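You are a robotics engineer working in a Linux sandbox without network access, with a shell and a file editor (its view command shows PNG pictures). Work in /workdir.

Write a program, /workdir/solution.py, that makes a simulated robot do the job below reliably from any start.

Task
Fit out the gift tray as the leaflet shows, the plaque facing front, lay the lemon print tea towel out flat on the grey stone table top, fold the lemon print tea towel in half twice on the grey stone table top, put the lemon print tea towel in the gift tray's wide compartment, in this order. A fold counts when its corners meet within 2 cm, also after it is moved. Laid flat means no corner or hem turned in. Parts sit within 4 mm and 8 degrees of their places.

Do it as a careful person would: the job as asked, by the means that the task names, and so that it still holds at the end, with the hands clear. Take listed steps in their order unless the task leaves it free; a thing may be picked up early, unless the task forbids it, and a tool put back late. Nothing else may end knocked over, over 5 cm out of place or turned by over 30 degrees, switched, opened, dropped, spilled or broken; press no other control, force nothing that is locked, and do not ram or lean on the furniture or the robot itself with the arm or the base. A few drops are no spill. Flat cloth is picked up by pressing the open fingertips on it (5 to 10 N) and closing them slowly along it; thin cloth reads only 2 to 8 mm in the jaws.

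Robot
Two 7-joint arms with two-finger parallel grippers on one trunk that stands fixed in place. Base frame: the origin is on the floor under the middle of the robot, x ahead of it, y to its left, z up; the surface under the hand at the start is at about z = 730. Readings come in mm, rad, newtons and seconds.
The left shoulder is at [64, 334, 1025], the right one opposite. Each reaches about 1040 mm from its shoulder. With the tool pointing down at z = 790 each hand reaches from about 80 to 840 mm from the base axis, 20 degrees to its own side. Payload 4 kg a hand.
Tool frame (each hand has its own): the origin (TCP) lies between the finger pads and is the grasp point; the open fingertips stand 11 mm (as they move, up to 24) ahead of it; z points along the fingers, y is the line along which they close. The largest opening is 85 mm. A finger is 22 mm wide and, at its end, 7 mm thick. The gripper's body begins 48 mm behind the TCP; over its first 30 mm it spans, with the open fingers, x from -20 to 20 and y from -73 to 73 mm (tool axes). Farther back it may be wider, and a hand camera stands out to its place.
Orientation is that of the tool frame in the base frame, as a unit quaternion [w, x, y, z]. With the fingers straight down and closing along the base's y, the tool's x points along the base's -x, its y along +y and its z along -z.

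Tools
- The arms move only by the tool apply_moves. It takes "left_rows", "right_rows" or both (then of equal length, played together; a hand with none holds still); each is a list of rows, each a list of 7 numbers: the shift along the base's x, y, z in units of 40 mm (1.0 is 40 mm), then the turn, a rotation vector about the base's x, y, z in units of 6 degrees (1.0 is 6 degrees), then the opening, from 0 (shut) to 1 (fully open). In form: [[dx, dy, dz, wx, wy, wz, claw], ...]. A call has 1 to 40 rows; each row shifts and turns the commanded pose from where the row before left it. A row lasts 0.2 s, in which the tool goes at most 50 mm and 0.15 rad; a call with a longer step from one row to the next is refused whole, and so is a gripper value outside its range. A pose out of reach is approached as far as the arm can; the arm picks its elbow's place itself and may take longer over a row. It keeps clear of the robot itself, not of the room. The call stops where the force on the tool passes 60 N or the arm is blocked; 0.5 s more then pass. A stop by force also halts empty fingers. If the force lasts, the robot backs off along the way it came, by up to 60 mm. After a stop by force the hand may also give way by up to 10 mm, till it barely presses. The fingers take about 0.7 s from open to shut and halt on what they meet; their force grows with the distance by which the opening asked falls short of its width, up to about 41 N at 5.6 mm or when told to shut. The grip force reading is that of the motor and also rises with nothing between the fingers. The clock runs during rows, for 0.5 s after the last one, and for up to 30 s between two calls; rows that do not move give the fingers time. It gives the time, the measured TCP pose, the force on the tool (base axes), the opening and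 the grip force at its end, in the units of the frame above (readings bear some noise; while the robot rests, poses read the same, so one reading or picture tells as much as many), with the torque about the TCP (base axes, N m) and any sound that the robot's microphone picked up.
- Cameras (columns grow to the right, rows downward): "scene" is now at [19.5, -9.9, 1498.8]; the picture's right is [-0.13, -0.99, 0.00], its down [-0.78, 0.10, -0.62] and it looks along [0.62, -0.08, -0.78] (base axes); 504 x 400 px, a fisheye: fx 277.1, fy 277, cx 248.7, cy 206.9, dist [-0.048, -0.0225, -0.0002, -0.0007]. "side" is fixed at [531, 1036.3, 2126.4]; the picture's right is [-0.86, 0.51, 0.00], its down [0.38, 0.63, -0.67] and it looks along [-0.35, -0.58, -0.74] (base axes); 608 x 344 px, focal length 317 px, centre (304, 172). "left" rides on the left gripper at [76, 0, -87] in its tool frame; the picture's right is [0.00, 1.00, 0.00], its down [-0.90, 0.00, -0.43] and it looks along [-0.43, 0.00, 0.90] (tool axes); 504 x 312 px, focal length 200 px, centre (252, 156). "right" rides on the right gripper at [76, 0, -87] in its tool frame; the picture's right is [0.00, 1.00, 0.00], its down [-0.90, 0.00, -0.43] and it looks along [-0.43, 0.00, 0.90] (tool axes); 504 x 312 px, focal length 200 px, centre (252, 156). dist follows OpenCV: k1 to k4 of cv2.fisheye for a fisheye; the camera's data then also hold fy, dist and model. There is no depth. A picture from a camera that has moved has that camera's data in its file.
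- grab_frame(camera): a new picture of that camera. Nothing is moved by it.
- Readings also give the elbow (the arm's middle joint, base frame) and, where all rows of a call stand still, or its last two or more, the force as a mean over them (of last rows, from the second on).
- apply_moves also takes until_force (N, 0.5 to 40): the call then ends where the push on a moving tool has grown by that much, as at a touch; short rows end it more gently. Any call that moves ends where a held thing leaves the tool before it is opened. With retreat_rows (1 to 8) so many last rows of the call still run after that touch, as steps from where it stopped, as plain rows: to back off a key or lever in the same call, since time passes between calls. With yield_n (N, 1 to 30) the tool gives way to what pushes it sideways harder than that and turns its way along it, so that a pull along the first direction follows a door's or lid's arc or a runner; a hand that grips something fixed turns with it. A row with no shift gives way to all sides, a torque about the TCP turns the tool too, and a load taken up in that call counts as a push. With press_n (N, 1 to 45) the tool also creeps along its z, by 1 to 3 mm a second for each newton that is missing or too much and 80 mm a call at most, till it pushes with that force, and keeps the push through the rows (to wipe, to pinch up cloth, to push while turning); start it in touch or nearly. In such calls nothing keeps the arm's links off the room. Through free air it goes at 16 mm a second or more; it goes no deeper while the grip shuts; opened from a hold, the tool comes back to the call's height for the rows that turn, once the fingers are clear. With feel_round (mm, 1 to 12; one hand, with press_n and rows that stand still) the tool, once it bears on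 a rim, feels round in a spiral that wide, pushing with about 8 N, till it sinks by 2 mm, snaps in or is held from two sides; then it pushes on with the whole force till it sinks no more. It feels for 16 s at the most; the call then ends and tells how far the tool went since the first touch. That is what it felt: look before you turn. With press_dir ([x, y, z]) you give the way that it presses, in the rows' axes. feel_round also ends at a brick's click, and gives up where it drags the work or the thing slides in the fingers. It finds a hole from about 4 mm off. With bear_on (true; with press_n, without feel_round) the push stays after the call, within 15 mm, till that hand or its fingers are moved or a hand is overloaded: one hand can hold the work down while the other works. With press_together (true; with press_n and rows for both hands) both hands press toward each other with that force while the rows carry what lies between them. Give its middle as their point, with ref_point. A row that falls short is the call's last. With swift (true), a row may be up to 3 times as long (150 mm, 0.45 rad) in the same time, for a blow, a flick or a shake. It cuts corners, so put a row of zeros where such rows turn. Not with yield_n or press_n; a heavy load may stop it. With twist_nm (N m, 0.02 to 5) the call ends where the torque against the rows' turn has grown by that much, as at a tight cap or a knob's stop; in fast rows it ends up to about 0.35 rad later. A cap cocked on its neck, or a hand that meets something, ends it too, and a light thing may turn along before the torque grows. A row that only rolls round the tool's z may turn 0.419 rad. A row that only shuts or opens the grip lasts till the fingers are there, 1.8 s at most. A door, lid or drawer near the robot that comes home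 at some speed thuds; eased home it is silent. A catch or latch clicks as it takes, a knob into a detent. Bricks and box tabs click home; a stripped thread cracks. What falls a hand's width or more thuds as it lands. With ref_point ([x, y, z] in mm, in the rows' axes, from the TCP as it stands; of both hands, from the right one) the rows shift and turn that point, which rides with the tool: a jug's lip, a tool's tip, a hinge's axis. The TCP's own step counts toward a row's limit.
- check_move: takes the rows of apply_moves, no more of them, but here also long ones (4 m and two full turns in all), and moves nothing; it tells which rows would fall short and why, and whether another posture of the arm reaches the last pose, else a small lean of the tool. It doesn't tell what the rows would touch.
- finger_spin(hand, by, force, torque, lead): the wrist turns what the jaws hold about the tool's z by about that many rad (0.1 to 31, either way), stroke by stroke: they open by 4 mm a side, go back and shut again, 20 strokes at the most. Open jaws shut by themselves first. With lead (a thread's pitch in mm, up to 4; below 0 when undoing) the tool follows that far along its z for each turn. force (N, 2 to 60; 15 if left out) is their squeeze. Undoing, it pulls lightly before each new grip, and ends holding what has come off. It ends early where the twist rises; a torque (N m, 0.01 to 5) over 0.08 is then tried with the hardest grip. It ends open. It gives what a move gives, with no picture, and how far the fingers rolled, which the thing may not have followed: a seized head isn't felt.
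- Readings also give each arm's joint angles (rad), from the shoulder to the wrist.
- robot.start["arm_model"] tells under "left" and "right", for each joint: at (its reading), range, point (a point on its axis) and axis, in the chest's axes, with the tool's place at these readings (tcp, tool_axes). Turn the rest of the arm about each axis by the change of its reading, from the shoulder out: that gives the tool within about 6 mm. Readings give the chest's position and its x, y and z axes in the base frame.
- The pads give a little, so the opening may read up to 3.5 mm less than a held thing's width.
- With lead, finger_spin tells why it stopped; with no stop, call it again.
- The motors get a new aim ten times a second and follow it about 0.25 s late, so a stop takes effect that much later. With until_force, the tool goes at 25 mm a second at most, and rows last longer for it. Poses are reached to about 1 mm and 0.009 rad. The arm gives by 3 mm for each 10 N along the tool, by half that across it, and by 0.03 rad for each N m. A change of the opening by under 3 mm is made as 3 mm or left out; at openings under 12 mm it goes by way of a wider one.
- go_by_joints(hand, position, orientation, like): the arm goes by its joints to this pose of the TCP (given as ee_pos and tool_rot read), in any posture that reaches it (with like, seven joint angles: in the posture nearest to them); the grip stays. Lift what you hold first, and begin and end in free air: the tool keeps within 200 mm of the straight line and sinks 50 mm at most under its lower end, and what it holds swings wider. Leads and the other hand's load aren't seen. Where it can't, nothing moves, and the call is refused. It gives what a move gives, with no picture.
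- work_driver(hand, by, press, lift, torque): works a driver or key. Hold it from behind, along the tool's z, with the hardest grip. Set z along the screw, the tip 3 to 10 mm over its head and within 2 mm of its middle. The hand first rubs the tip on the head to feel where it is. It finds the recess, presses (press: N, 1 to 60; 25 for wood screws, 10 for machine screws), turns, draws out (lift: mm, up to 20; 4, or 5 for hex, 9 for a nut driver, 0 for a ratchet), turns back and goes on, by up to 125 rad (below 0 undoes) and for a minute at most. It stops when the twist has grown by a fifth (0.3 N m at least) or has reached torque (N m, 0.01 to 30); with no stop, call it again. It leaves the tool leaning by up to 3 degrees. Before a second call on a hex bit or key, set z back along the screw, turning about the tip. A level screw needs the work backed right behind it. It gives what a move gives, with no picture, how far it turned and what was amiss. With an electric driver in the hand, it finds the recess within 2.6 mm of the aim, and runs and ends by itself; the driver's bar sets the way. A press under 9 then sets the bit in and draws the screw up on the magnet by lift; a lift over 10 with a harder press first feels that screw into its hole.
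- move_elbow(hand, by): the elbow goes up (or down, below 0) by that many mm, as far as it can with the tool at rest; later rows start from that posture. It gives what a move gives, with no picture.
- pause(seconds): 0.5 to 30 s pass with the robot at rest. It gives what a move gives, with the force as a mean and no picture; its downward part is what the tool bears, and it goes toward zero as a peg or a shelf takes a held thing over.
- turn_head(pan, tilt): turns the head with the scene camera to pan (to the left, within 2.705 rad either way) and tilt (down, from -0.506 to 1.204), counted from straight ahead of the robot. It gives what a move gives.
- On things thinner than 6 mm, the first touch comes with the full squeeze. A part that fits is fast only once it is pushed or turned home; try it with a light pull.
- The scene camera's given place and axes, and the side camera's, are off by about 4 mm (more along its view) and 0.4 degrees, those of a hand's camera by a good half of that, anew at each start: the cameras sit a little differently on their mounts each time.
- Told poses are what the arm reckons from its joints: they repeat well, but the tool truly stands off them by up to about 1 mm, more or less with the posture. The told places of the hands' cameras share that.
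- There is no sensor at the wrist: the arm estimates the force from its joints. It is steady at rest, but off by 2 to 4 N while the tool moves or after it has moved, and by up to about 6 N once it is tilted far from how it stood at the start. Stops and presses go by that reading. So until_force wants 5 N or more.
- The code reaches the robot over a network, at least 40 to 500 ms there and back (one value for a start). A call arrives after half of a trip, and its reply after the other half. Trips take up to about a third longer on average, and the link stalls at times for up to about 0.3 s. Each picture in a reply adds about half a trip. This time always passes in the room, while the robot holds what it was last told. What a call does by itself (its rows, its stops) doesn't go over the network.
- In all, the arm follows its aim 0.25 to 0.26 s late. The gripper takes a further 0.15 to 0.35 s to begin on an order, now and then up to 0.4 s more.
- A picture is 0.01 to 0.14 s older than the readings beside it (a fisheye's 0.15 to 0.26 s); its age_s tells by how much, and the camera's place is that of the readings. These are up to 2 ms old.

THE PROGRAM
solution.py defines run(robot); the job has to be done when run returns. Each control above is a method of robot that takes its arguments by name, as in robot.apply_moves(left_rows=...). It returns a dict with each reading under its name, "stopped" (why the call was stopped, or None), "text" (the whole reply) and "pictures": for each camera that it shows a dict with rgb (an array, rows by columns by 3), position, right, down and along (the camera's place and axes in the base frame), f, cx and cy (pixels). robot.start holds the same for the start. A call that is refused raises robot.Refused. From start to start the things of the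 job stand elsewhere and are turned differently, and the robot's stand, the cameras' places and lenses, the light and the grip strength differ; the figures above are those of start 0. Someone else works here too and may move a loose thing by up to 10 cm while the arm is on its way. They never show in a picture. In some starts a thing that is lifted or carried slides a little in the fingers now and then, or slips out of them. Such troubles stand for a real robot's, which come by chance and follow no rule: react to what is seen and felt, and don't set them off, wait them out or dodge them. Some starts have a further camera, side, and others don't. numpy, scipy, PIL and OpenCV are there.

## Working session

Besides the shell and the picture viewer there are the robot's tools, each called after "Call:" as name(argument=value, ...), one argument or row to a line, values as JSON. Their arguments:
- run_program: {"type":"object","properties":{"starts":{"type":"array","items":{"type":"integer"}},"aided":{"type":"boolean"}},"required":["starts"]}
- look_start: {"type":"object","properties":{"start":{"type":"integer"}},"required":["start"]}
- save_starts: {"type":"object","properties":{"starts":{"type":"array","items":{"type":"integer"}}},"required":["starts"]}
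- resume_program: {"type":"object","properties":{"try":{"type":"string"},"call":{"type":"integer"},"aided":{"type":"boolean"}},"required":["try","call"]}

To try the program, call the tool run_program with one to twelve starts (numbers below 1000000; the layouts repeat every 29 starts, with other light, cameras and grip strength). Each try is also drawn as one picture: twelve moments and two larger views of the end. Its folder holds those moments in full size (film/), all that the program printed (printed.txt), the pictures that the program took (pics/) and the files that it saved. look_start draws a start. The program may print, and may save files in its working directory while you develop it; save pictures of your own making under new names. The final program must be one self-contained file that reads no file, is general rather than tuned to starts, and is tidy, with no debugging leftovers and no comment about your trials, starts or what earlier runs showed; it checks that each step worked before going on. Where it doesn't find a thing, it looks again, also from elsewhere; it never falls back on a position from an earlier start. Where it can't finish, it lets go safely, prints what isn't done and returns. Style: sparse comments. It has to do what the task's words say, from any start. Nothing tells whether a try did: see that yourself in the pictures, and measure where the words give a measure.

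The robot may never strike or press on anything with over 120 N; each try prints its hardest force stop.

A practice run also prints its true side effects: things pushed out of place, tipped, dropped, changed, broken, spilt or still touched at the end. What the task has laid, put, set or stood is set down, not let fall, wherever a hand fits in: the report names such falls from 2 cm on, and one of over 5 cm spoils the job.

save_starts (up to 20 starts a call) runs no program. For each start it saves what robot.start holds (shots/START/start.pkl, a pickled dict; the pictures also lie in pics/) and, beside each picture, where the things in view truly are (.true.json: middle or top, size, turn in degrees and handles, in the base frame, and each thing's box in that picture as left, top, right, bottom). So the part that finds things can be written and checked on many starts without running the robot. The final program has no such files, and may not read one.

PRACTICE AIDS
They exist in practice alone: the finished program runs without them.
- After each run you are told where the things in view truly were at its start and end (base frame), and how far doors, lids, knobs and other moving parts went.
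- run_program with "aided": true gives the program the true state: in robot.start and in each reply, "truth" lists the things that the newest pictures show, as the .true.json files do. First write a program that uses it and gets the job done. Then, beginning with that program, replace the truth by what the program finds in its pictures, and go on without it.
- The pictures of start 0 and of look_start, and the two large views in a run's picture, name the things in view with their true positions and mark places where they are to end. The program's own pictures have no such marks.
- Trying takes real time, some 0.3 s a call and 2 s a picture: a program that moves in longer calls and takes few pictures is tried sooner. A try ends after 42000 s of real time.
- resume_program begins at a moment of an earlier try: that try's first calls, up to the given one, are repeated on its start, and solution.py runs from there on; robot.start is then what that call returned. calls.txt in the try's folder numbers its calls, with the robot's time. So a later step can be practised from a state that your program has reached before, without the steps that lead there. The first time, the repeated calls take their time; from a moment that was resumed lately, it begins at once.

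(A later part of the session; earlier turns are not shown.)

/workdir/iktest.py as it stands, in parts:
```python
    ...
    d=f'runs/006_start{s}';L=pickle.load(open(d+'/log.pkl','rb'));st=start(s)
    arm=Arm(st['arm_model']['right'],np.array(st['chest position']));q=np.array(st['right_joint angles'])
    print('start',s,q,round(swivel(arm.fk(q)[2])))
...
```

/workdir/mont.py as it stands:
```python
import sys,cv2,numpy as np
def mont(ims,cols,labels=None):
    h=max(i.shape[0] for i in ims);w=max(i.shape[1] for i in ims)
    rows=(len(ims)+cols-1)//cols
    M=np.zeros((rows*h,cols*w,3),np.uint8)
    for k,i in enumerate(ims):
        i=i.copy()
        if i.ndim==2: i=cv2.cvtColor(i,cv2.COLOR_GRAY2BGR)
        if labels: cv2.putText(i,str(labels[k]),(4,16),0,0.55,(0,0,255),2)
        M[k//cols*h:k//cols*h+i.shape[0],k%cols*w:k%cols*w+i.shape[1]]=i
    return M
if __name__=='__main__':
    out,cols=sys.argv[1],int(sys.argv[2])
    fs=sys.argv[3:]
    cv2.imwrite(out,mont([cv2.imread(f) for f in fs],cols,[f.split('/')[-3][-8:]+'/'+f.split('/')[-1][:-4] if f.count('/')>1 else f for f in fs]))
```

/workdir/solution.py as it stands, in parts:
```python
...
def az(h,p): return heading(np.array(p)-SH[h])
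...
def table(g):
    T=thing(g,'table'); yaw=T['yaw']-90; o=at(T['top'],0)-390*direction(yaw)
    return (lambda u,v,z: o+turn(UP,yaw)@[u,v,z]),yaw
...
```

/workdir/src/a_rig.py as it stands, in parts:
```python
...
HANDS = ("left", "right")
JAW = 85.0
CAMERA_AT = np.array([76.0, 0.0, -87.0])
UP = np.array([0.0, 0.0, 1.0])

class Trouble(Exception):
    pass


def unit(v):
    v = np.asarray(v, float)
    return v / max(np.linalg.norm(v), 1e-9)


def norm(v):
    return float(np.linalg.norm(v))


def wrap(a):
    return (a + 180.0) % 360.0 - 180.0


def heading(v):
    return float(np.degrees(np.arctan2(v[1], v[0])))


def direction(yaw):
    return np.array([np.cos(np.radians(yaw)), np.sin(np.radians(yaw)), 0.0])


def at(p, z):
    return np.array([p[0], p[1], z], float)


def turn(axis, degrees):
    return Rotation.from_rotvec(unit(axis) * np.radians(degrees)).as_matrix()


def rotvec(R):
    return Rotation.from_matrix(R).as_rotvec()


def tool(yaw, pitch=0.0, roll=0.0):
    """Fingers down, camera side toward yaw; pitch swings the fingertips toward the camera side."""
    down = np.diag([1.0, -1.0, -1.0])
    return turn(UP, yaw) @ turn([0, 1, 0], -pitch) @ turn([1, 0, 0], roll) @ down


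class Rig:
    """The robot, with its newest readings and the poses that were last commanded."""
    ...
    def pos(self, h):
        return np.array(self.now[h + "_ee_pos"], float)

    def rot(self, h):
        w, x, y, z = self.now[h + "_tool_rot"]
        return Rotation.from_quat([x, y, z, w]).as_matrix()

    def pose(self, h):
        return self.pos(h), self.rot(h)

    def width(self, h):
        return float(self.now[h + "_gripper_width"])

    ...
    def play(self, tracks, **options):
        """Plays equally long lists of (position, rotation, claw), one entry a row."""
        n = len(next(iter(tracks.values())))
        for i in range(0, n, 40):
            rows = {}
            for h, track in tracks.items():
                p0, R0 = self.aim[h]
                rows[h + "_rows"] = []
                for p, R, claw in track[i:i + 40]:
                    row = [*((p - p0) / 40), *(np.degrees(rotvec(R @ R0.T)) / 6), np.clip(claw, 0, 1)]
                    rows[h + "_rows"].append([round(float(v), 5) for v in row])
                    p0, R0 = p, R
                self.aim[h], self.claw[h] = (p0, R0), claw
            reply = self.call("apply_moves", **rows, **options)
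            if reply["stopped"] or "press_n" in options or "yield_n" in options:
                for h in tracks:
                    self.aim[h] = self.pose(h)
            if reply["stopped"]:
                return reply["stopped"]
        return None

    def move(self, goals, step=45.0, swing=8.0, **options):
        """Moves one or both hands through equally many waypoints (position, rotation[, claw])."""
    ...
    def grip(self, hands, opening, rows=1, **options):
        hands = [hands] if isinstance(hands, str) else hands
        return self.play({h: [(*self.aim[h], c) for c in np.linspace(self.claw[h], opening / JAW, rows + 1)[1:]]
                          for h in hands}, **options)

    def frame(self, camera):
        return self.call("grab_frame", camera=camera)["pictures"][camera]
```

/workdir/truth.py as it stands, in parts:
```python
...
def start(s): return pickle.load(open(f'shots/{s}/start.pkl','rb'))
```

```bash
cd /workdir; cat > src/c_arm.py <<'E'


UPPER_ARM, FOREARM, HAND_LENGTH = 421.0, 314.0, 310.0


class Place:
    """A level frame: an origin and a heading."""

    def __init__(self, origin, yaw):
        self.origin, self.yaw = np.array(origin, float), float(wrap(yaw))
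        self.R = turn(UP, self.yaw)

    def out(self, points):
        return np.asarray(points, float) @ self.R.T + self.origin

    def into(self, points):
        return (np.asarray(points, float) - self.origin) @ self.R


def box(place, low, high):
    """Signed distance to a box given in a frame."""
    middle, half = (np.add(low, high)) / 2, (np.subtract(high, low)) / 2

    def distance(points):
        d = np.abs(place.into(points) - middle) - half
        return np.linalg.norm(np.maximum(d, 0), axis=-1) + np.minimum(d.max(-1), 0)
    return distance


def post(foot, radius, height):
    """Signed distance to an upright cylinder."""
    def distance(points):
        d = points - foot
        d = np.stack([np.hypot(d[..., 0], d[..., 1]) - radius, d[..., 2] - height], -1)
        return np.linalg.norm(np.maximum(d, 0), axis=-1) + np.minimum(d.max(-1), 0)
    return distance


def tip_ahead(opening):
    return 11 + 13.5 * np.sqrt(max(1 - (opening / JAW) ** 2.2, 0))


def hand_balls(opening):
    """Spheres (x, y, z, radius) that cover a hand, in its tool frame."""
    w, tip = opening / 2, tip_ahead(opening)
    half = [(x, w + 3.5, tip - z, 3.5) for x in (-7.5, 0, 7.5) for z in (3.5, 11, 19)]
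    half += [(x, w + 7, tip - 30, 7) for x in (-6, 6)] + [(x, w + 10, tip - 45, 12) for x in (-7, 7)]
    knuckle = 52 + opening * 0.11
    half += [(x, (w + 10 + knuckle) / 2, tip - 60, 12) for x in (-8, 8)]
    half += [(x, y, z, 12) for x in (-8, 8) for y in (knuckle, 30) for z in (-60, -78)] + [(58, 26, -160, 20)]
    balls = half + [(x, -y, z, r) for x, y, z, r in half]
    balls += [(0, 0, -66, 18), (0, 0, -105, 39), (0, 0, -135, 40), (78, 0, -100, 22), (55, 0, -115, 18)]
    return np.array(balls + [(0, 0, z, 48) for z in (-170, -205, -240, -275, -310)])


def split(R):
    """The yaw of the camera side and the lean, as a level rotation vector."""
    axis = np.cross(-UP, R[:, 2])
    lean = unit(axis) * np.arctan2(norm(axis), -R[2, 2])
    return heading(Rotation.from_rotvec(-lean).apply(R[:, 0])), lean


def joined(yaw, lean):
    return Rotation.from_rotvec(lean).as_matrix() @ tool(yaw)


class Arm:
    """What one arm can reach with its elbow up."""

    def __init__(self, hand, start):
        points = np.array(start["arm_model"][hand]["point"]) + start["chest position"]
        self.hand, self.shoulder = hand, at(points[0], points[1][2])

    def azimuth(self, p):
        return heading(p - self.shoulder)

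    def elbow(self, wrist):
        line = wrist - self.shoulder
        d = np.clip(norm(line), 120, UPPER_ARM + FOREARM - 0.1)
        along = (d * d + UPPER_ARM ** 2 - FOREARM ** 2) / (2 * d)
        line = unit(line)
        return self.shoulder + along * line + np.sqrt(UPPER_ARM ** 2 - along ** 2) * unit(UP - line * line[2])

    def strain(self, p, R):
        """0 for an easy pose; from 1 on, a joint is too near its end."""
        wrist = p - HAND_LENGTH * R[:, 2]
        fore = unit(wrist - self.elbow(wrist))
        bend = np.degrees(np.arccos(np.clip(fore @ R[:, 2], -1, 1)))
        side = direction(self.azimuth(wrist) + 90)
        hinge = unit(np.cross(fore, R[:, 2]) + 0.1 * side)
        hinge = hinge if hinge @ side > 0 else -hinge
        twist = np.degrees(np.arccos(np.clip(hinge @ side, -1, 1)))
        roll = np.degrees(np.arccos(np.clip(-hinge @ R[:, 1], -1, 1)))
        d = norm(wrist - self.shoulder)
        radius = norm((wrist - self.shoulder)[:2])
        return max(0, (d - 685) / 35, (315 - d) / 45, (220 - radius) / 70, (bend - 95) / 14, (roll - 135) / 28,
                   (twist - 55) / 35)

    def balls(self, p, R, opening):
        hand = hand_balls(opening)
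        wrist = p - HAND_LENGTH * R[:, 2]
        elbow = self.elbow(wrist)
        links = np.vstack([np.linspace(wrist, elbow, 6)[1:], np.linspace(elbow, self.shoulder, 7)[1:]])
        return np.vstack([hand[:, :3] @ R.T + p, links]), np.r_[hand[:, 3], np.full(len(links), 55.0)]

    def eased(self, p, R, axis=None, most=80):
        """R, leant no more than is needed to reach p with ease."""
        axis = direction(self.azimuth(p) - 90) if axis is None else axis
        leans = sorted(np.arange(-most, most + 1, 2), key=abs)
        best = (np.inf, R)
        for degrees in leans:
            leant = turn(axis, degrees) @ R
            strain = self.strain(p, leant)
            if strain < 0.5:
                return leant
            best = min(best, (strain, leant), key=lambda b: b[0])
        return best[1]

    def between(self, a, b):
        """Poses from a to b that keep the wrist off the shoulder and the last joint off its end."""
        ends = []
        for p, R in (a, b):
            yaw, lean = split(R)
            wrist = p - HAND_LENGTH * R[:, 2]
            ends.append(np.r_[wrist[:2], p[2], lean, wrap(yaw - self.azimuth(wrist))])
        least = min(330, *(norm(e[:2] - self.shoulder[:2]) for e in ends))
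        n = int(max(norm(ends[1][:3] - ends[0][:3]) / 60, abs(ends[1][6] - ends[0][6]) / 30,
                    norm(ends[1][3:6] - ends[0][3:6]) / 0.3)) + 1
        poses = []
        for t in np.arange(1, n) / n:
            e = ends[0] + t * (ends[1] - ends[0])
            out = at(e[:2] - self.shoulder[:2], 0)
            wrist = self.shoulder + unit(out) * max(norm(out), least + (330 - least) * np.sin(np.pi * t))
            R = joined(e[6] + heading(out), e[3:6])
            poses.append((at(wrist + HAND_LENGTH * R[:, 2], e[2]), R))
        return poses + [b]
E
cat > src/d_motion.py <<'E'


class Mover(Rig):
    """Moves that mind the arms' reach and the room."""

    def __init__(self, robot):
        super().__init__(robot)
        self.arm = {h: Arm(h, robot.start) for h in HANDS}
        self.table = None
        self.solids = {}

    def clearance(self, h, p, R, opening, skip=()):
        points, radii = self.arm[h].balls(p, R, opening)
        gaps = [(distance(points) - radii).min() for name, group in self.solids.items() if name not in skip
                for distance in group]
        return min(gaps, default=100.0)

    def apart(self, poses):
        (a, ra), (b, rb) = (self.arm[h].balls(*poses[h], 50) for h in HANDS)
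        return float((np.linalg.norm(a[:, None] - b[None], axis=-1) - ra[:, None] - rb[None]).min())

    def cost(self, h, p, R, opening, skip=(), rises=(0,), room=12.0):
        """Infinite for a pose out of reach or in collision; small for an easy one with room around it."""
        strain = max(self.arm[h].strain(p + rise * UP, R) for rise in rises)
        if strain >= 1:
            return np.inf
        gap = min(self.clearance(h, p + rise * UP, R, opening, skip) for rise in rises)
        return np.inf if gap < 1 else strain ** 2 + 3 * max(0, 1 - gap / room) ** 2

    def there(self, h, p, R, mm=6.0, degrees=3.0):
        return norm(self.pos(h) - p) < mm and np.degrees(norm(rotvec(R @ self.rot(h).T))) < degrees

    def raise_elbow(self, h):
        p, R = self.pose(h)
        top = self.arm[h].elbow(p - HAND_LENGTH * R[:, 2])
        elbow = np.array(self.now[h + "_elbow"])
        if norm(top - elbow) > 60:
            self.call("move_elbow", hand=h, by=float(max(top[2] - elbow[2], 0) + 10))

    def route(self, h, p, R, height):
        p0, R0 = self.aim[h]
        a, b = (at(p0, max(p0[2], height)), R0), (at(p, max(p[2], height)), R)
        return [a] + self.arm[h].between(a, b) + [(np.asarray(p, float), R)]

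    def travel(self, h, p, R, height=0.0, opening=None, step=45.0):
        """Goes to a pose by way of the given height."""
        for attempt in range(3):
            claw = self.claw[h] if opening is None else opening / JAW
            way = [(q, S, claw) for q, S in self.route(h, p, R, height)]
            way[0] = way[0][:2]
            stopped = self.move({h: way}, step=step)
            if self.there(h, p, R):
                return self.raise_elbow(h)
            if stopped and "left the tool" in stopped:
                raise Slipped(h)
            self.aim[h] = self.pose(h)
            back = unit(at(self.arm[h].shoulder + [420, 0, 0] - self.pos(h), 0))
            self.go(h, self.pos(h) + 25 * back + [0, 0, 20 if self.pos(h)[2] < 1000 else -20])
            self.raise_elbow(h)
        raise Trouble(f"the {h} hand does not get to {np.round(p)}")

    def touch(self, h, p, force=6.0):
        """Moves toward p till something is met; tells whether it was."""
        stopped = self.go(h, p, until_force=force)
        if stopped and "left the tool" in stopped:
            raise Slipped(h)
        return bool(stopped)

    def view_pose(self, h, target, distance, yaws=None, pitch=15.0):
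        """A pose whose camera has the target in the part of the picture that the fingers leave free."""
        arm, best = self.arm[h], (np.inf, None)
        base = arm.azimuth(target)
        for yaw in base + np.arange(-150, 151, 30) if yaws is None else yaws:
            for extra in (0, -15, 15, 30, 45):
                R = tool(yaw, pitch + extra)
                p = target - distance * (R @ unit([-0.22, 0, 1])) - R @ CAMERA_AT
                cost = self.cost(h, p, R, JAW, room=35) + abs(extra) / 25
                cost += np.degrees(norm(rotvec(R @ self.aim[h][1].T))) / 250
                best = min(best, (cost, (p, R)), key=lambda b: b[0])
        if best[1] is None:
            raise Trouble(f"no view of {np.round(target)} for the {h} hand")
        return best[1]

    def look(self, h, target, distance, yaws=None, pitch=15.0, opening=JAW):
        p, R = self.view_pose(h, np.asarray(target, float), distance, yaws, pitch)
        self.travel(h, p, R, min(p[2], 880), opening)
        return self.frame(h)

    def park(self, h):
        side = 1 if h == "left" else -1
        arm = self.arm[h]
        p = at(arm.shoulder + 430 * direction(20 * side), 1080)
        if self.table is not None:
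            inside = self.table.into(p)
            p = self.table.out([inside[0], max(inside[1], -440), inside[2]])
        self.travel(h, p, tool(arm.azimuth(p)), 880)
E
python3 - <<'E'
s=open('/workdir/src/a_rig.py').read()
s=s.replace('''class Trouble(Exception):
    pass
''','''class Trouble(Exception):
    pass


class Slipped(Trouble):
    pass
''')
s=s.replace('''            if reply["stopped"] or "press_n" in options or "yield_n" in options:
                for h in tracks:
                    self.aim[h] = self.pose(h)
            if reply["stopped"]:
                return reply["stopped"]
''','''            stopped = reply["stopped"] or ("out of reach" if "out of reach" in reply["text"] else None)
            if stopped or "press_n" in options or "yield_n" in options:
                for h in tracks:
                    self.aim[h] = self.pose(h)
            if stopped:
                return stopped
''')
open('/workdir/src/a_rig.py','w').write(s)
E
cat > exp_head.py <<'E'
import time,pickle
LOG=[]
_call=Rig.call
OUT=open('out.txt','w')
def P(*a): print(*a,file=OUT,flush=True)
def call(self,name,**a):
    t=time.time(); r=_call(self,name,**a)
    LOG.append((name,a,{k:v for k,v in r.items() if k!='pictures'},time.time()-t))
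    pickle.dump(LOG,open('log.pkl','wb'))
    odd=[l[:170] for l in r['text'].split('\n') if 'short' in l or ('stopped' in l and 'as was asked' not in l)]
    if odd and name!='check_move': P('  !',len(LOG),odd)
    return r
Rig.call=call
def thing(g,n):
    for t in g.now['truth']:
        if n in t['name']: return t
def tw(g): return thing(g,'towel')
def cor(g): return np.array(tw(g)['own_corners'])
T0=time.time()
def say(g,m):
    P('%s c=%d t=%.0f r=%.0f'%(m,len(LOG),g.now['time'],time.time()-T0),(g.table.into(cor(g))).round().astype(int).tolist(),tw(g)['lies_open'],g.width('left'),g.width('right'))
def setup(robot):
    g=Mover(robot); g.reply=robot.start
    T=thing(g,'table'); yaw=T['yaw']-90
    g.table=Place(at(T['top'],730)-390*direction(yaw),yaw)
    g.solids['room']=[box(g.table,(-2000,-1500,-800),(2000,-590,2000))]
    g.key=int(T['top'][1])
    return g
def tipz(R): return 730+24*-R[2,2]+11*abs(R[2,0])
def pinch_rot(g,h,p,ridge,spread=30):
    best=(1e9,None)
    for d in range(-spread,spread+1,10):
        for f in (0,180):
            R0=tool(ridge+d+f); R=g.arm[h].eased(at(p,790),R0,R0[:,1],56)
            c=g.arm[h].strain(at(p,790),R)+abs(d)/60+(1+R[2,2])*2+(5 if R[2,0]<-0.45 else 0)+np.degrees(norm(rotvec(R@g.aim[h][1].T)))/400
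            best=min(best,(c,R),key=lambda b:b[0])
    return best[1]
def pinch(g,h,p,R,opening=50,rows=3,n=7):
    g.travel(h,at(p,tipz(R)+12),R,800,opening)
    g.touch(h,at(p,tipz(R)-16))
    g.grip(h,0,rows=rows,press_n=n)
def carry(g,ways,step=35):
    go={}
    for h,way in ways.items():
        go[h]=[]; yaw=split(g.aim[h][1])[0]
        for q in way:
            q,y=q if isinstance(q,tuple) else (q,None)
            yaw=yaw if y is None else y
            go[h].append((q,g.arm[h].eased(q,tool(yaw))))
    return g.move(go,step=step)
E
cat src/[a-y]_*.py exp_head.py > solution.py; cat >> solution.py <<'E'
def run(robot):
    g=setup(robot); W=lambda *p:g.table.out(p); az=lambda h,p:g.arm[h].azimuth(p)
    g.park('left'); g.park('right')
    c=np.array(tw(g)['corners']); m=np.array(tw(g)['centre']); q=c[np.argmin(c[:,1]+0.5*c[:,0])]
    d=unit(at(m-q,0)); p=q+d*40
    pinch(g,'right',p,pinch_rot(g,'right',p,heading(d),90),55); say(g,'pinched')
    H=W(480,110,560); a=az('right',H)
    carry(g,{'right':[at(p,860),(W(330,60,320),a),H]},45); say(g,'hang')
    carry(g,{'right':[W(440,90,480),W(200,-30,170),W(70,-100,45),W(50,-110,30)]})
    g.grip('right',50); g.look('right',W(300,0,0),380); say(g,'laid')
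    c=cor(g); i=np.argmax(g.table.into(c)@[1,.3,0])
    d=unit(at(np.array(tw(g)['centre'])-c[i],0)); p=c[i]+d*32
    pinch(g,'right',p,pinch_rot(g,'right',p,heading(d)),46); say(g,'pinched %d'%i)
    H=W(330,150,590); a=az('right',H)
    carry(g,{'right':[at(p,860),(W(330,120,350),a),H]},45); say(g,'hang'); g.frame('scene')
    carry(g,{'right':[W(330,110,530),W(330,-150,340),(W(330,-360,310),0)]}); say(g,'tip')
    j=(i+2)%4; g.look('left',cor(g)[j],250)
    c=cor(g); d=unit(at(g.pos('right')-c[j],0)); p=c[j]+d*32
    pinch(g,'left',p,pinch_rot(g,'left',p,heading(d)),46); say(g,'pinched L')
    carry(g,{'left':[at(p,830),W(350,130,300),W(380,230,330)],'right':[W(330,-330,310),W(350,-260,330),W(380,-230,330)]}); say(g,'stretch'); g.frame('scene')
    carry(g,{'left':[W(360,230,250),W(160,220,70),W(90,200,50)],'right':[W(360,-230,250),W(160,-220,70),W(90,-200,50)]},25); say(g,'drape'); g.frame('scene')
E
cat > show.py <<'E'
import sys,glob,cv2
from mont import mont
n,cols,scale=sys.argv[1],int(sys.argv[2]),float(sys.argv[3])
pat=sys.argv[4] if len(sys.argv)>4 else '*'
fs=[f for d in sorted(glob.glob(f'runs/{n}*')) for f in sorted(glob.glob(f'{d}/pics/{pat}.png')) if '/000_' not in f]
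ims=[cv2.resize(cv2.imread(f),None,fx=scale,fy=scale,interpolation=cv2.INTER_AREA) for f in fs]
cv2.imwrite('v/a.png',mont(ims,cols,[f.split('/')[1].split('start')[1]+'/'+f.split('/')[-1][:5] for f in fs]))
E
```

```text
(no output)
```

Call:
run_program(
  starts=[6,8,11,0],
  aided=true,
)

```text
start 6: the program ran to its end; ended at 91 s after 25 calls; force stops 0; side effects: gt towel is still touched; picture: runs/007_start6/film.png
truly, at the start (base frame, mm): wooden gift tray middle [484.0, -496.0, 748.0], turned -77.0 degrees; tray divider middle [415.0, 179.0, 761.0], turned -91.0 degrees; blue gift cup middle [308.0, 246.0, 764.0], turned -123.0 degrees; yellow gift cup middle [436.0, 292.0, 764.0], turned -12.0 degrees; green gift cup middle [348.0, 322.0, 764.0], turned 38.0 degrees; citrus candle middle [486.0, 221.0, 764.0], turned 81.0 degrees; gift plaque middle [539.0, 264.0, 768.0], turned -91.0 degrees; lemon print tea towel middle [403.0, -143.0, 747.0], its own corners [[495.0, -118.0, 731.0], [357.0, -33.0, 731.0], [356.0, -269.0, 731.0], [539.0, -195.0, 731.0]], 30% lying open; grey stone table top top [631.0, -101.0, 730.0], turned 91.0 degrees; gift tray's wide compartment top [474.0, -451.0, 736.0], turned -77.0 degrees; cup board middle [417.0, 239.0, 740.0], turned -91.0 degrees
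truly, at the end (base frame, mm): wooden gift tray middle [484.0, -496.0, 748.0], turned -77.0 degrees; tray divider middle [415.0, 179.0, 761.0], turned -91.0 degrees; blue gift cup middle [308.0, 246.0, 764.0], turned -123.0 degrees; yellow gift cup middle [436.0, 292.0, 764.0], turned -12.0 degrees; green gift cup middle [348.0, 322.0, 764.0], turned 38.0 degrees; citrus candle middle [486.0, 221.0, 764.0], turned 81.0 degrees; gift plaque middle [539.0, 264.0, 768.0], turned -91.0 degrees; lemon print tea towel middle [368.0, -137.0, 740.0], its own corners [[344.0, -310.0, 778.0], [574.0, -63.0, 734.0], [331.0, 137.0, 741.0], [395.0, -246.0, 733.0]], 51% lying open; grey stone table top top [631.0, -101.0, 730.0], turned 91.0 degrees; gift tray's wide compartment top [474.0, -451.0, 736.0], turned -77.0 degrees; cup board middle [417.0, 239.0, 740.0], turned -91.0 degrees

start 8: the program ran to its end; ended at 93 s after 25 calls; force stops 0; side effects: gt towel is still touched; picture: runs/007_start8/film.png
truly, at the start (base frame, mm): wooden gift tray middle [508.0, -489.0, 748.0], turned -85.0 degrees; tray divider middle [437.0, 225.0, 761.0], turned -87.0 degrees; blue gift cup middle [381.0, 287.0, 764.0], turned -87.0 degrees; yellow gift cup middle [433.0, 340.0, 764.0], turned -87.0 degrees; green gift cup middle [362.0, 355.0, 764.0], turned -169.0 degrees; citrus candle middle [491.0, 320.0, 764.0], turned -92.0 degrees; gift plaque middle [554.0, 319.0, 768.0], turned -87.0 degrees; lemon print tea towel middle [445.0, -79.0, 749.0], its own corners [[531.0, -48.0, 731.0], [384.0, 27.0, 731.0], [411.0, -221.0, 731.0], [568.0, -87.0, 736.0]], 30% lying open; grey stone table top top [663.0, -63.0, 730.0], turned 92.0 degrees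; gift tray's wide compartment top [504.0, -444.0, 736.0], turned -85.0 degrees; cup board middle [433.0, 285.0, 740.0], turned -87.0 degrees
truly, at the end (base frame, mm): wooden gift tray middle [508.0, -489.0, 748.0], turned -85.0 degrees; tray divider middle [437.0, 225.0, 761.0], turned -87.0 degrees; blue gift cup middle [381.0, 287.0, 764.0], turned -87.0 degrees; yellow gift cup middle [433.0, 340.0, 764.0], turned -87.0 degrees; green gift cup middle [362.0, 355.0, 764.0], turned -169.0 degrees; citrus candle middle [491.0, 320.0, 764.0], turned -92.0 degrees; gift plaque middle [554.0, 319.0, 768.0], turned -87.0 degrees; lemon print tea towel middle [440.0, -96.0, 733.0], its own corners [[399.0, -275.0, 762.0], [440.0, 88.0, 732.0], [551.0, 148.0, 731.0], [569.0, -287.0, 731.0]], 73% lying open; grey stone table top top [663.0, -63.0, 730.0], turned 92.0 degrees; cup board middle [433.0, 285.0, 740.0], turned -87.0 degrees

start 11: the program crashed; ended at 79 s after 25 calls; force stops 0; side effects: gt towel is still touched; picture: runs/007_start11/film.png
truly, at the start (base frame, mm): wooden gift tray middle [388.0, -876.0, 748.0], turned -94.0 degrees; tray divider middle [441.0, -171.0, 761.0], turned -84.0 degrees; blue gift cup middle [416.0, -123.0, 764.0], turned 23.0 degrees; yellow gift cup middle [263.0, -44.0, 756.0], turned -165.0 degrees; green gift cup middle [367.0, -42.0, 764.0], turned -115.0 degrees; citrus candle middle [306.0, -117.0, 764.0], turned 162.0 degrees; gift plaque middle [554.0, -71.0, 768.0], turned -84.0 degrees; lemon print tea towel middle [332.0, -526.0, 748.0], its own corners [[411.0, -506.0, 731.0], [301.0, -406.0, 731.0], [295.0, -654.0, 731.0], [440.0, -551.0, 731.0]], 28% lying open; grey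 stone table top top [582.0, -498.0, 730.0], turned 85.0 degrees; gift tray's wide compartment top [391.0, -830.0, 736.0], turned -94.0 degrees; cup board middle [435.0, -111.0, 740.0], turned -84.0 degrees
truly, at the end (base frame, mm): wooden gift tray middle [388.0, -876.0, 748.0], turned -94.0 degrees; tray divider middle [441.0, -171.0, 761.0], turned -84.0 degrees; blue gift cup middle [416.0, -123.0, 764.0], turned 23.0 degrees; yellow gift cup middle [263.0, -44.0, 756.0], turned -165.0 degrees; green gift cup middle [367.0, -42.0, 764.0], turned -115.0 degrees; citrus candle middle [306.0, -117.0, 764.0], turned 162.0 degrees; gift plaque middle [554.0, -71.0, 768.0], turned -84.0 degrees; lemon print tea towel middle [481.0, -775.0, 843.0], its own corners [[517.0, -846.0, 1020.0], [451.0, -642.0, 737.0], [607.0, -613.0, 731.0], [499.0, -788.0, 836.0]], 28% lying open; grey stone table top top [582.0, -498.0, 730.0], turned 85.0 degrees; gift tray's wide compartment top [391.0, -830.0, 736.0], turned -94.0 degrees; gift tray leaflet middle [784.0, -758.0, 863.0], turned -99.0 degrees; cup board middle [435.0, -111.0, 740.0], turned -84.0 degrees
Traceback (most recent call last):
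  File "solution.py", line 480, in run
    pinch(g,'left',p,pinch_rot(g,'left',p,heading(d)),46); say(g,'pinched L')
    ~~~~~^^^^^^^^^^^^^^^^^^^^^^^^^^^^^^^^^^^^^^^^^^^^^^^^
  File "solution.py", line 450, in pinch
    g.travel(h,at(p,tipz(R)+12),R,800,opening)
    ~~~~~~~~^^^^^^^^^^^^^^^^^^^^^^^^^^^^^^^^^^
  File "solution.py", line 375, in travel
    raise Trouble(f"the {h} hand does not get to {np.round(p)}")
<run_path>.Trouble: the left hand does not get to [ 593. -642.  765.]

start 0: the program ran to its end; ended at 97 s after 28 calls; force stops 0; side effects: gt towel is still touched; picture: runs/007_start0/film.png
truly, at the start (base frame, mm): wooden gift tray middle [465.0, -780.0, 748.0], turned 173.0 degrees; tray divider middle [443.0, -98.0, 761.0], turned -68.0 degrees; blue gift cup middle [286.0, -14.0, 764.0], turned 73.0 degrees; yellow gift cup middle [380.0, 7.0, 764.0], turned 30.0 degrees; green gift cup middle [416.0, 103.0, 749.0], turned -119.0 degrees; citrus candle middle [472.0, 3.0, 764.0], turned 39.0 degrees; gift plaque middle [522.0, 30.0, 768.0], turned -68.0 degrees; lemon print tea towel middle [443.0, -405.0, 748.0], its own corners [[508.0, -369.0, 731.0], [385.0, -299.0, 731.0], [418.0, -551.0, 731.0], [574.0, -447.0, 731.0]], 32% lying open; grey stone table top top [635.0, -362.0, 730.0], turned 91.0 degrees; gift tray's wide compartment top [511.0, -786.0, 736.0], turned 173.0 degrees; cup board middle [420.0, -42.0, 740.0], turned -68.0 degrees
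truly, at the end (base frame, mm): wooden gift tray middle [465.0, -780.0, 748.0], turned 173.0 degrees; tray divider middle [442.0, -96.0, 761.0], turned -68.0 degrees; blue gift cup middle [286.0, -14.0, 764.0], turned 73.0 degrees; yellow gift cup middle [380.0, 7.0, 764.0], turned 30.0 degrees; green gift cup middle [416.0, 103.0, 749.0], turned -119.0 degrees; citrus candle middle [472.0, 3.0, 764.0], turned 39.0 degrees; gift plaque middle [522.0, 30.0, 768.0], turned -68.0 degrees; lemon print tea towel middle [361.0, -394.0, 737.0], its own corners [[365.0, -564.0, 733.0], [542.0, -292.0, 737.0], [307.0, -163.0, 778.0], [464.0, -532.0, 731.0]], 52% lying open; grey stone table top top [635.0, -362.0, 730.0], turned 91.0 degrees; gift tray's wide compartment top [511.0, -786.0, 736.0], turned 173.0 degrees; cup board middle [420.0, -42.0, 740.0], turned -68.0 degrees
```

```bash
cd /workdir; tail -n 30 runs/007*/out.txt; python3 show.py 007 5 0.75
```

```text
==> runs/007_start0/out.txt <==
pinched c=6 t=28 r=69 [[261, -4, 1], [130, 64, 1], [142, -173, 0], [329, -87, 1]] 0.31 85.2 3.2
hang c=7 t=33 r=99 [[519, 136, 148], [548, 168, 317], [446, 126, 493], [422, 89, 269]] 0.09 85.2 2.8
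laid c=11 t=44 r=156 [[408, 68, 1], [198, 44, 1], [5, -117, 1], [242, 1, 1]] 0.36 85.2 84.8
pinched 0 c=14 t=52 r=190 [[400, 55, 1], [196, 45, 1], [5, -117, 1], [243, 4, 1]] 0.34 85.2 3.6
hang c=15 t=56 r=220 [[369, 165, 559], [349, 240, 204], [233, 144, 111], [332, 171, 403]] 0.1 85.2 3.6
tip c=17 t=62 r=268 [[359, -356, 265], [338, -174, 9], [236, -107, 1], [323, -361, 117]] 0.19 85.2 3.6
pinched L c=24 t=86 r=455 [[359, -356, 265], [330, -179, 7], [229, -122, 12], [317, -358, 118]] 0.18 3.2 3.6
stretch c=25 t=90 r=485 [[411, -221, 285], [406, 82, 95], [351, 260, 282], [379, -143, 129]] 0.17 1.6 4.4
drape c=27 t=96 r=525 [[117, -197, 3], [298, 72, 7], [68, 205, 48], [216, -167, 1]] 0.52 1.6 3.6

==> runs/007_start11/out.txt <==
pinched c=6 t=29 r=88 [[220, -23, 1], [96, 68, 1], [115, -179, 1], [253, -66, 1]] 0.28 85.3 2.3
hang c=7 t=34 r=113 [[503, 76, 114], [521, 155, 280], [435, 104, 471], [538, 77, 204]] 0.11 85.3 2.3
laid c=11 t=44 r=155 [[368, 56, 1], [266, 37, 2], [35, -160, 1], [327, -46, 1]] 0.36 85.3 85.3
pinched 0 c=14 t=55 r=213 [[357, 61, 1], [270, 48, 1], [40, -159, 1], [327, -40, 1]] 0.35 85.3 2.7
hang c=15 t=58 r=235 [[361, 163, 573], [316, 193, 174], [400, 150, 118], [346, 152, 374]] 0.09 85.3 2.3
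tip c=17 t=63 r=265 [[356, -353, 291], [272, -155, 7], [425, -112, 1], [333, -295, 107]] 0.28 85.3 2.3
  ! 20 ['left hand out of reach, approached as far as the arm can: row 3 (row 3: joint 4 at its end (1 is at the shoulder); short by 36.0 mm and 0.105 rad)']
  ! 22 ['left hand out of reach, approached as far as the arm can: row 2 (row 2: joint 4 at its end (1 is at the shoulder); short by 4.0 mm and 0.0 rad)']
  ! 24 ['left hand out of reach, approached as far as the arm can: row 2 (row 2: joint 4 at its end (1 is at the shoulder); short by 5.0 mm and 0.0 rad)']

==> runs/007_start6/out.txt <==
pinched c=5 t=27 r=83 [[254, -15, 1], [116, 72, 1], [84, -150, 1], [296, -96, 1]] 0.29 85.3 3.1
hang c=6 t=32 r=112 [[527, 108, 144], [574, 146, 308], [488, 112, 476], [571, 117, 265]] 0.09 85.3 3.1
laid c=10 t=42 r=163 [[339, 6, 7], [263, 17, 12], [36, -139, 1], [300, 48, 6]] 0.26 85.3 84.8
pinched 0 c=13 t=50 r=203 [[324, -1, 26], [273, 13, 17], [38, -138, 1], [310, 37, 4]] 0.25 85.3 11.2
hang c=14 t=54 r=239 [[335, 150, 594], [363, 97, 209], [252, 124, 114], [314, 243, 487]] 0.1 85.3 6.0
tip c=16 t=60 r=283 [[339, -363, 310], [348, -134, 13], [224, -127, 1], [377, -303, 216]] 0.2 85.3 6.0
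pinched L c=21 t=80 r=418 [[339, -363, 310], [331, -134, 15], [204, -143, 1], [376, -304, 215]] 0.18 2.1 6.0
stretch c=22 t=84 r=447 [[389, -227, 330], [384, 49, 59], [349, 258, 287], [379, -136, 232]] 0.15 2.3 6.8
drape c=24 t=90 r=488 [[99, -204, 48], [334, 39, 4], [94, 243, 11], [152, -141, 3]] 0.51 2.1 6.0

==> runs/007_start8/out.txt <==
pinched c=5 t=28 r=76 [[259, 21, 1], [113, 100, 1], [108, -130, 0], [308, -45, 1]] 0.3 85.1 3.2
hang c=6 t=33 r=107 [[475, 132, 131], [508, 168, 293], [486, 102, 466], [525, 83, 226]] 0.08 85.1 2.9
laid c=10 t=44 r=157 [[350, 133, 2], [241, 73, 1], [36, -138, 1], [345, -31, 1]] 0.44 85.1 85.1
pinched 0 c=13 t=57 r=222 [[353, 132, 15], [241, 73, 1], [36, -138, 1], [345, -30, 1]] 0.42 85.1 3.8
hang c=14 t=61 r=250 [[354, 167, 596], [388, 133, 154], [315, 102, 57], [378, 135, 294]] 0.09 85.1 2.6
tip c=16 t=67 r=282 [[359, -362, 292], [395, -146, 1], [308, -52, 1], [227, -362, 31]] 0.26 85.1 2.6
pinched L c=21 t=83 r=386 [[359, -362, 292], [399, -142, 1], [312, -51, 9], [247, -357, 27]] 0.25 1.6 2.6
stretch c=22 t=87 r=407 [[409, -228, 311], [398, 162, 231], [399, 233, 106], [319, -164, 51]] 0.13 1.6 2.9
drape c=24 t=92 r=435 [[119, -203, 32], [172, 159, 2], [285, 215, 1], [288, -221, 1]] 0.73 1.6 2.6
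```

View /workdir/v/a.png

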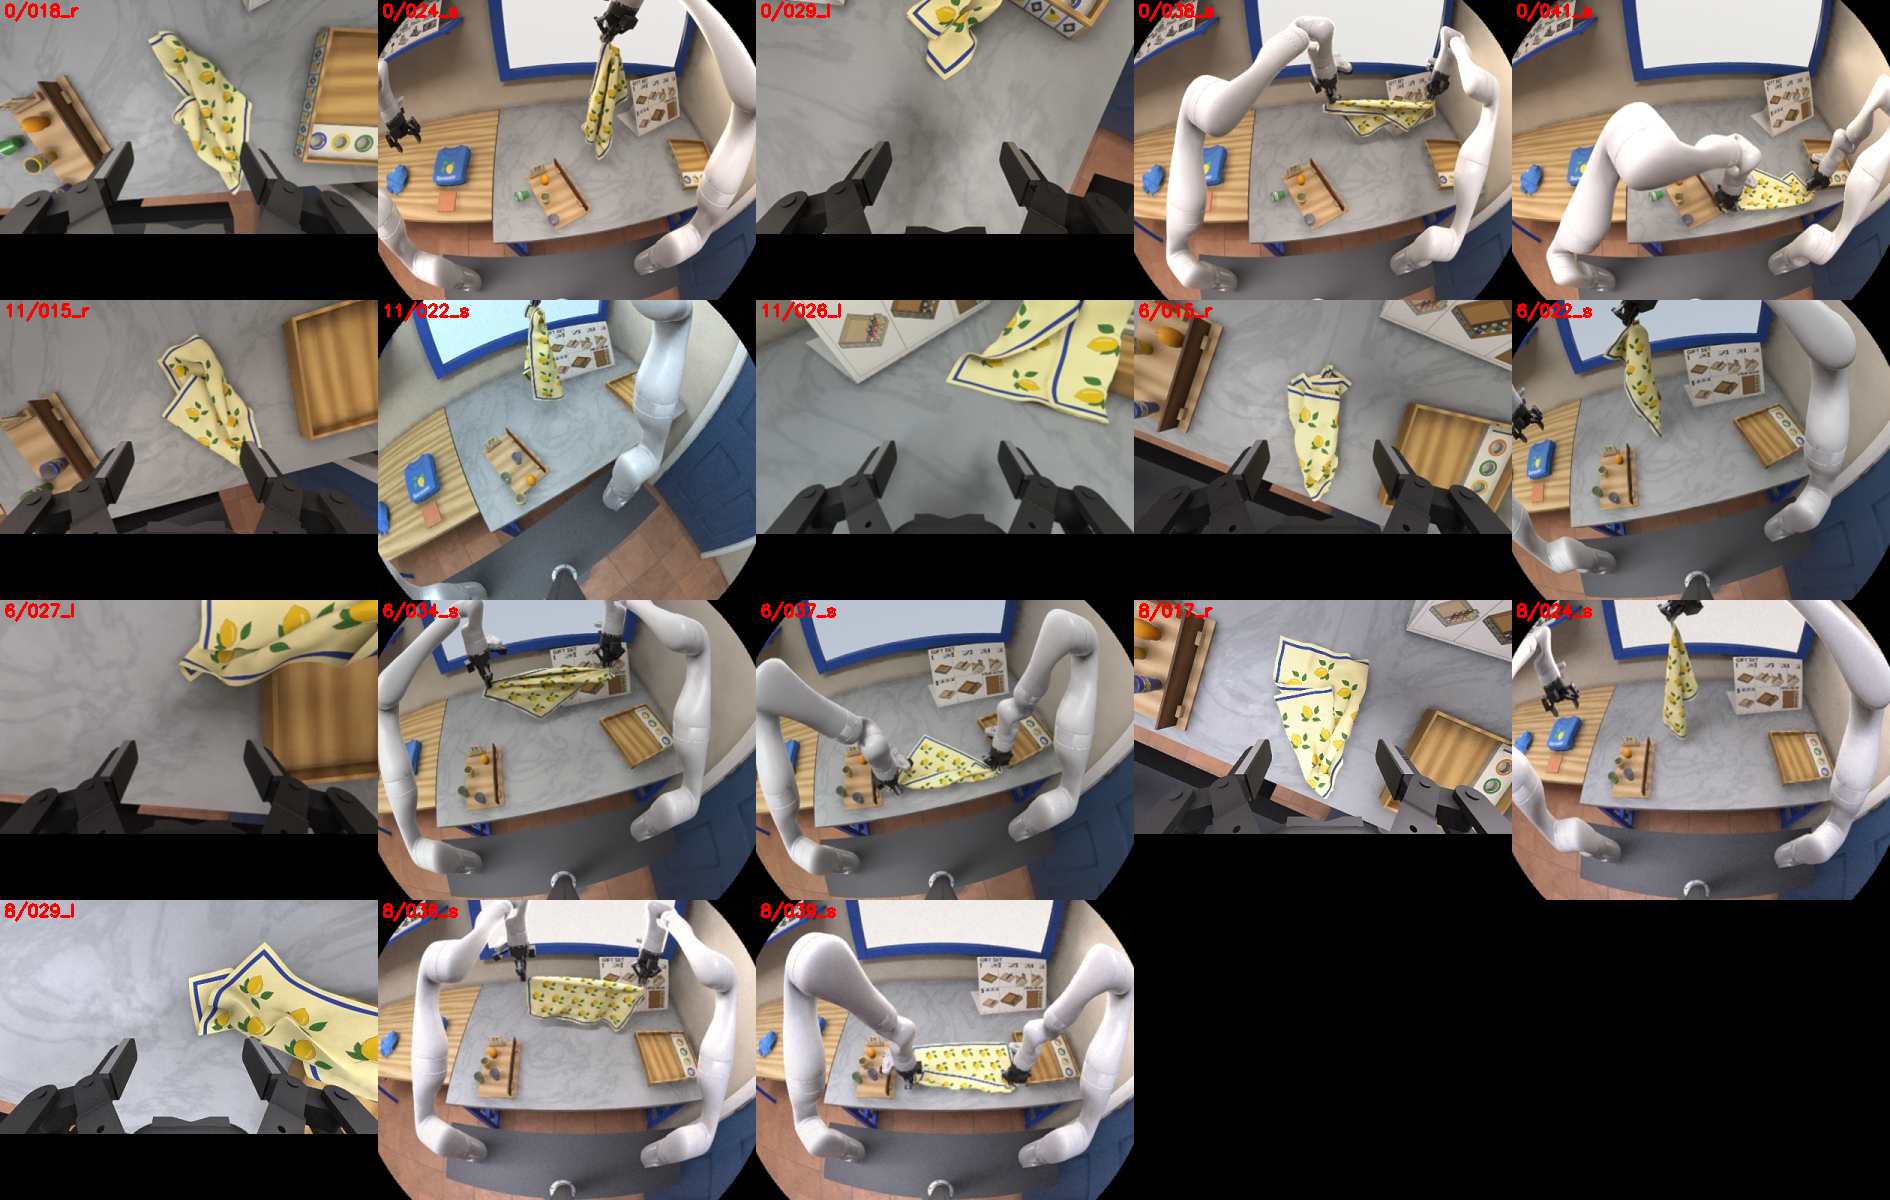

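```bash
cd /workdir; cat >> exp_head.py <<'E'
def bis(g,i):
    c=cor(g); return unit(unit(at(c[(i+1)%4]-c[i],0))+unit(at(c[(i-1)%4]-c[i],0)))
def release(g,hs,opening=46,up=70):
    g.grip(hs,opening,rows=2)
    g.move({h:[(g.aim[h][0]+[0,0,up],None)] for h in hs},step=25)
E
cat src/[a-y]_*.py exp_head.py > solution.py; cat >> solution.py <<'E'
def run(robot):
    g=setup(robot); W=lambda *p:g.table.out(p); az=lambda h,p:g.arm[h].azimuth(p)
    g.claw={h:0 for h in HANDS}
    g.move({'left':[(W(90,170,30),None)],'right':[(W(90,-200,30),None)]})
    release(g,HANDS); say(g,'rel')
    for h,i in (('left',2),('right',3)):
        d=bis(g,i); p=cor(g)[i]+32*d
        pinch(g,h,p,pinch_rot(g,h,p,heading(d),10),44); say(g,'pinch')
    yl,yr=[split(g.aim[h][1])[0] for h in HANDS]; P(yl,yr)
    carry(g,{'left':[W(270,190,100),W(60,200,340)],'right':[W(270,-200,100),W(60,-200,340)]}); say(g,'hang'); g.frame('scene')
    carry(g,{'left':[W(90,200,290),W(300,200,70),W(370,200,32),W(380,200,27)],'right':[W(90,-200,290),W(300,-200,70),W(370,-200,32),W(380,-200,27)]},25); say(g,'drape'); g.frame('scene')
    g.frame('left')
    release(g,HANDS); say(g,'rel'); g.frame('left'); g.frame('right')
    g.park('left'); g.look('right',W(250,0,0),400); say(g,'end')
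E
```

```text
(no output)
```

Call:
resume_program(
  try="runs/007_start8",
  call=24,
  aided=true,
)

```text
start 8: the program ran to its end; ended at 136 s after 21 calls; force stops 0; side effects: none; picture: runs/008_start8/film.png
truly, at the start (base frame, mm): wooden gift tray middle [508.0, -489.0, 748.0], turned -85.0 degrees; tray divider middle [437.0, 225.0, 761.0], turned -87.0 degrees; blue gift cup middle [381.0, 287.0, 764.0], turned -87.0 degrees; yellow gift cup middle [433.0, 340.0, 764.0], turned -87.0 degrees; green gift cup middle [362.0, 355.0, 764.0], turned -169.0 degrees; citrus candle middle [491.0, 320.0, 764.0], turned -92.0 degrees; gift plaque middle [554.0, 319.0, 768.0], turned -87.0 degrees; lemon print tea towel middle [445.0, -79.0, 749.0], its own corners [[531.0, -48.0, 731.0], [384.0, 27.0, 731.0], [411.0, -221.0, 731.0], [568.0, -87.0, 736.0]], 30% lying open; grey stone table top top [663.0, -63.0, 730.0], turned 92.0 degrees; gift tray's wide compartment top [504.0, -444.0, 736.0], turned -85.0 degrees; cup board middle [433.0, 285.0, 740.0], turned -87.0 degrees
truly, at the end (base frame, mm): wooden gift tray middle [508.0, -489.0, 748.0], turned -85.0 degrees; tray divider middle [437.0, 225.0, 761.0], turned -87.0 degrees; blue gift cup middle [381.0, 287.0, 764.0], turned -87.0 degrees; yellow gift cup middle [433.0, 340.0, 764.0], turned -87.0 degrees; green gift cup middle [362.0, 355.0, 764.0], turned -169.0 degrees; citrus candle middle [491.0, 320.0, 764.0], turned -92.0 degrees; gift plaque middle [554.0, 319.0, 768.0], turned -87.0 degrees; lemon print tea towel middle [451.0, 64.0, 739.0], its own corners [[454.0, -48.0, 735.0], [384.0, 129.0, 734.0], [661.0, 166.0, 738.0], [513.0, 143.0, 731.0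]], 35% lying open; grey stone table top top [663.0, -63.0, 730.0], turned 92.0 degrees; gift tray's wide compartment top [504.0, -444.0, 736.0], turned -85.0 degrees; cup board middle [433.0, 285.0, 740.0], turned -87.0 degrees; folded blue t-shirt middle [624.0, 761.0, 781.0], turned -88.0 degrees
```

```bash
cd /workdir; ls runs | tail -2; tail -n 30 runs/008*/out.txt; python3 show.py 008 3 1
```

```text
007_start8
008_start8
rel c=3 t=97 r=539 [[116, -237, 4], [180, 154, 2], [287, 211, 1], [288, -221, 1]] 0.73 45.4 46.4
pinch c=6 t=104 r=564 [[118, -237, 4], [194, 152, 2], [294, 208, 11], [290, -215, 1]] 0.7 2.6 46.4
pinch c=9 t=111 r=623 [[136, -238, 4], [193, 152, 2], [293, 210, 11], [311, -203, 2]] 0.66 2.6 0.0
61.02399875463194 -39.26140455161686
hang c=10 t=115 r=647 [[138, 11, 3], [-29, 286, 86], [80, 226, 323], [201, 195, 1]] 0.35 2.6 0.0
drape c=12 t=120 r=683 [[182, 22, 5], [127, 198, 4], [400, 227, 11], [247, 211, 1]] 0.34 2.6 0.0
rel c=16 t=125 r=709 [[182, 22, 5], [118, 202, 4], [396, 229, 8], [247, 211, 1]] 0.35 46.4 46.1
end c=21 t=135 r=728 [[182, 22, 5], [118, 202, 4], [396, 229, 8], [247, 211, 1]] 0.35 46.4 85.1
```

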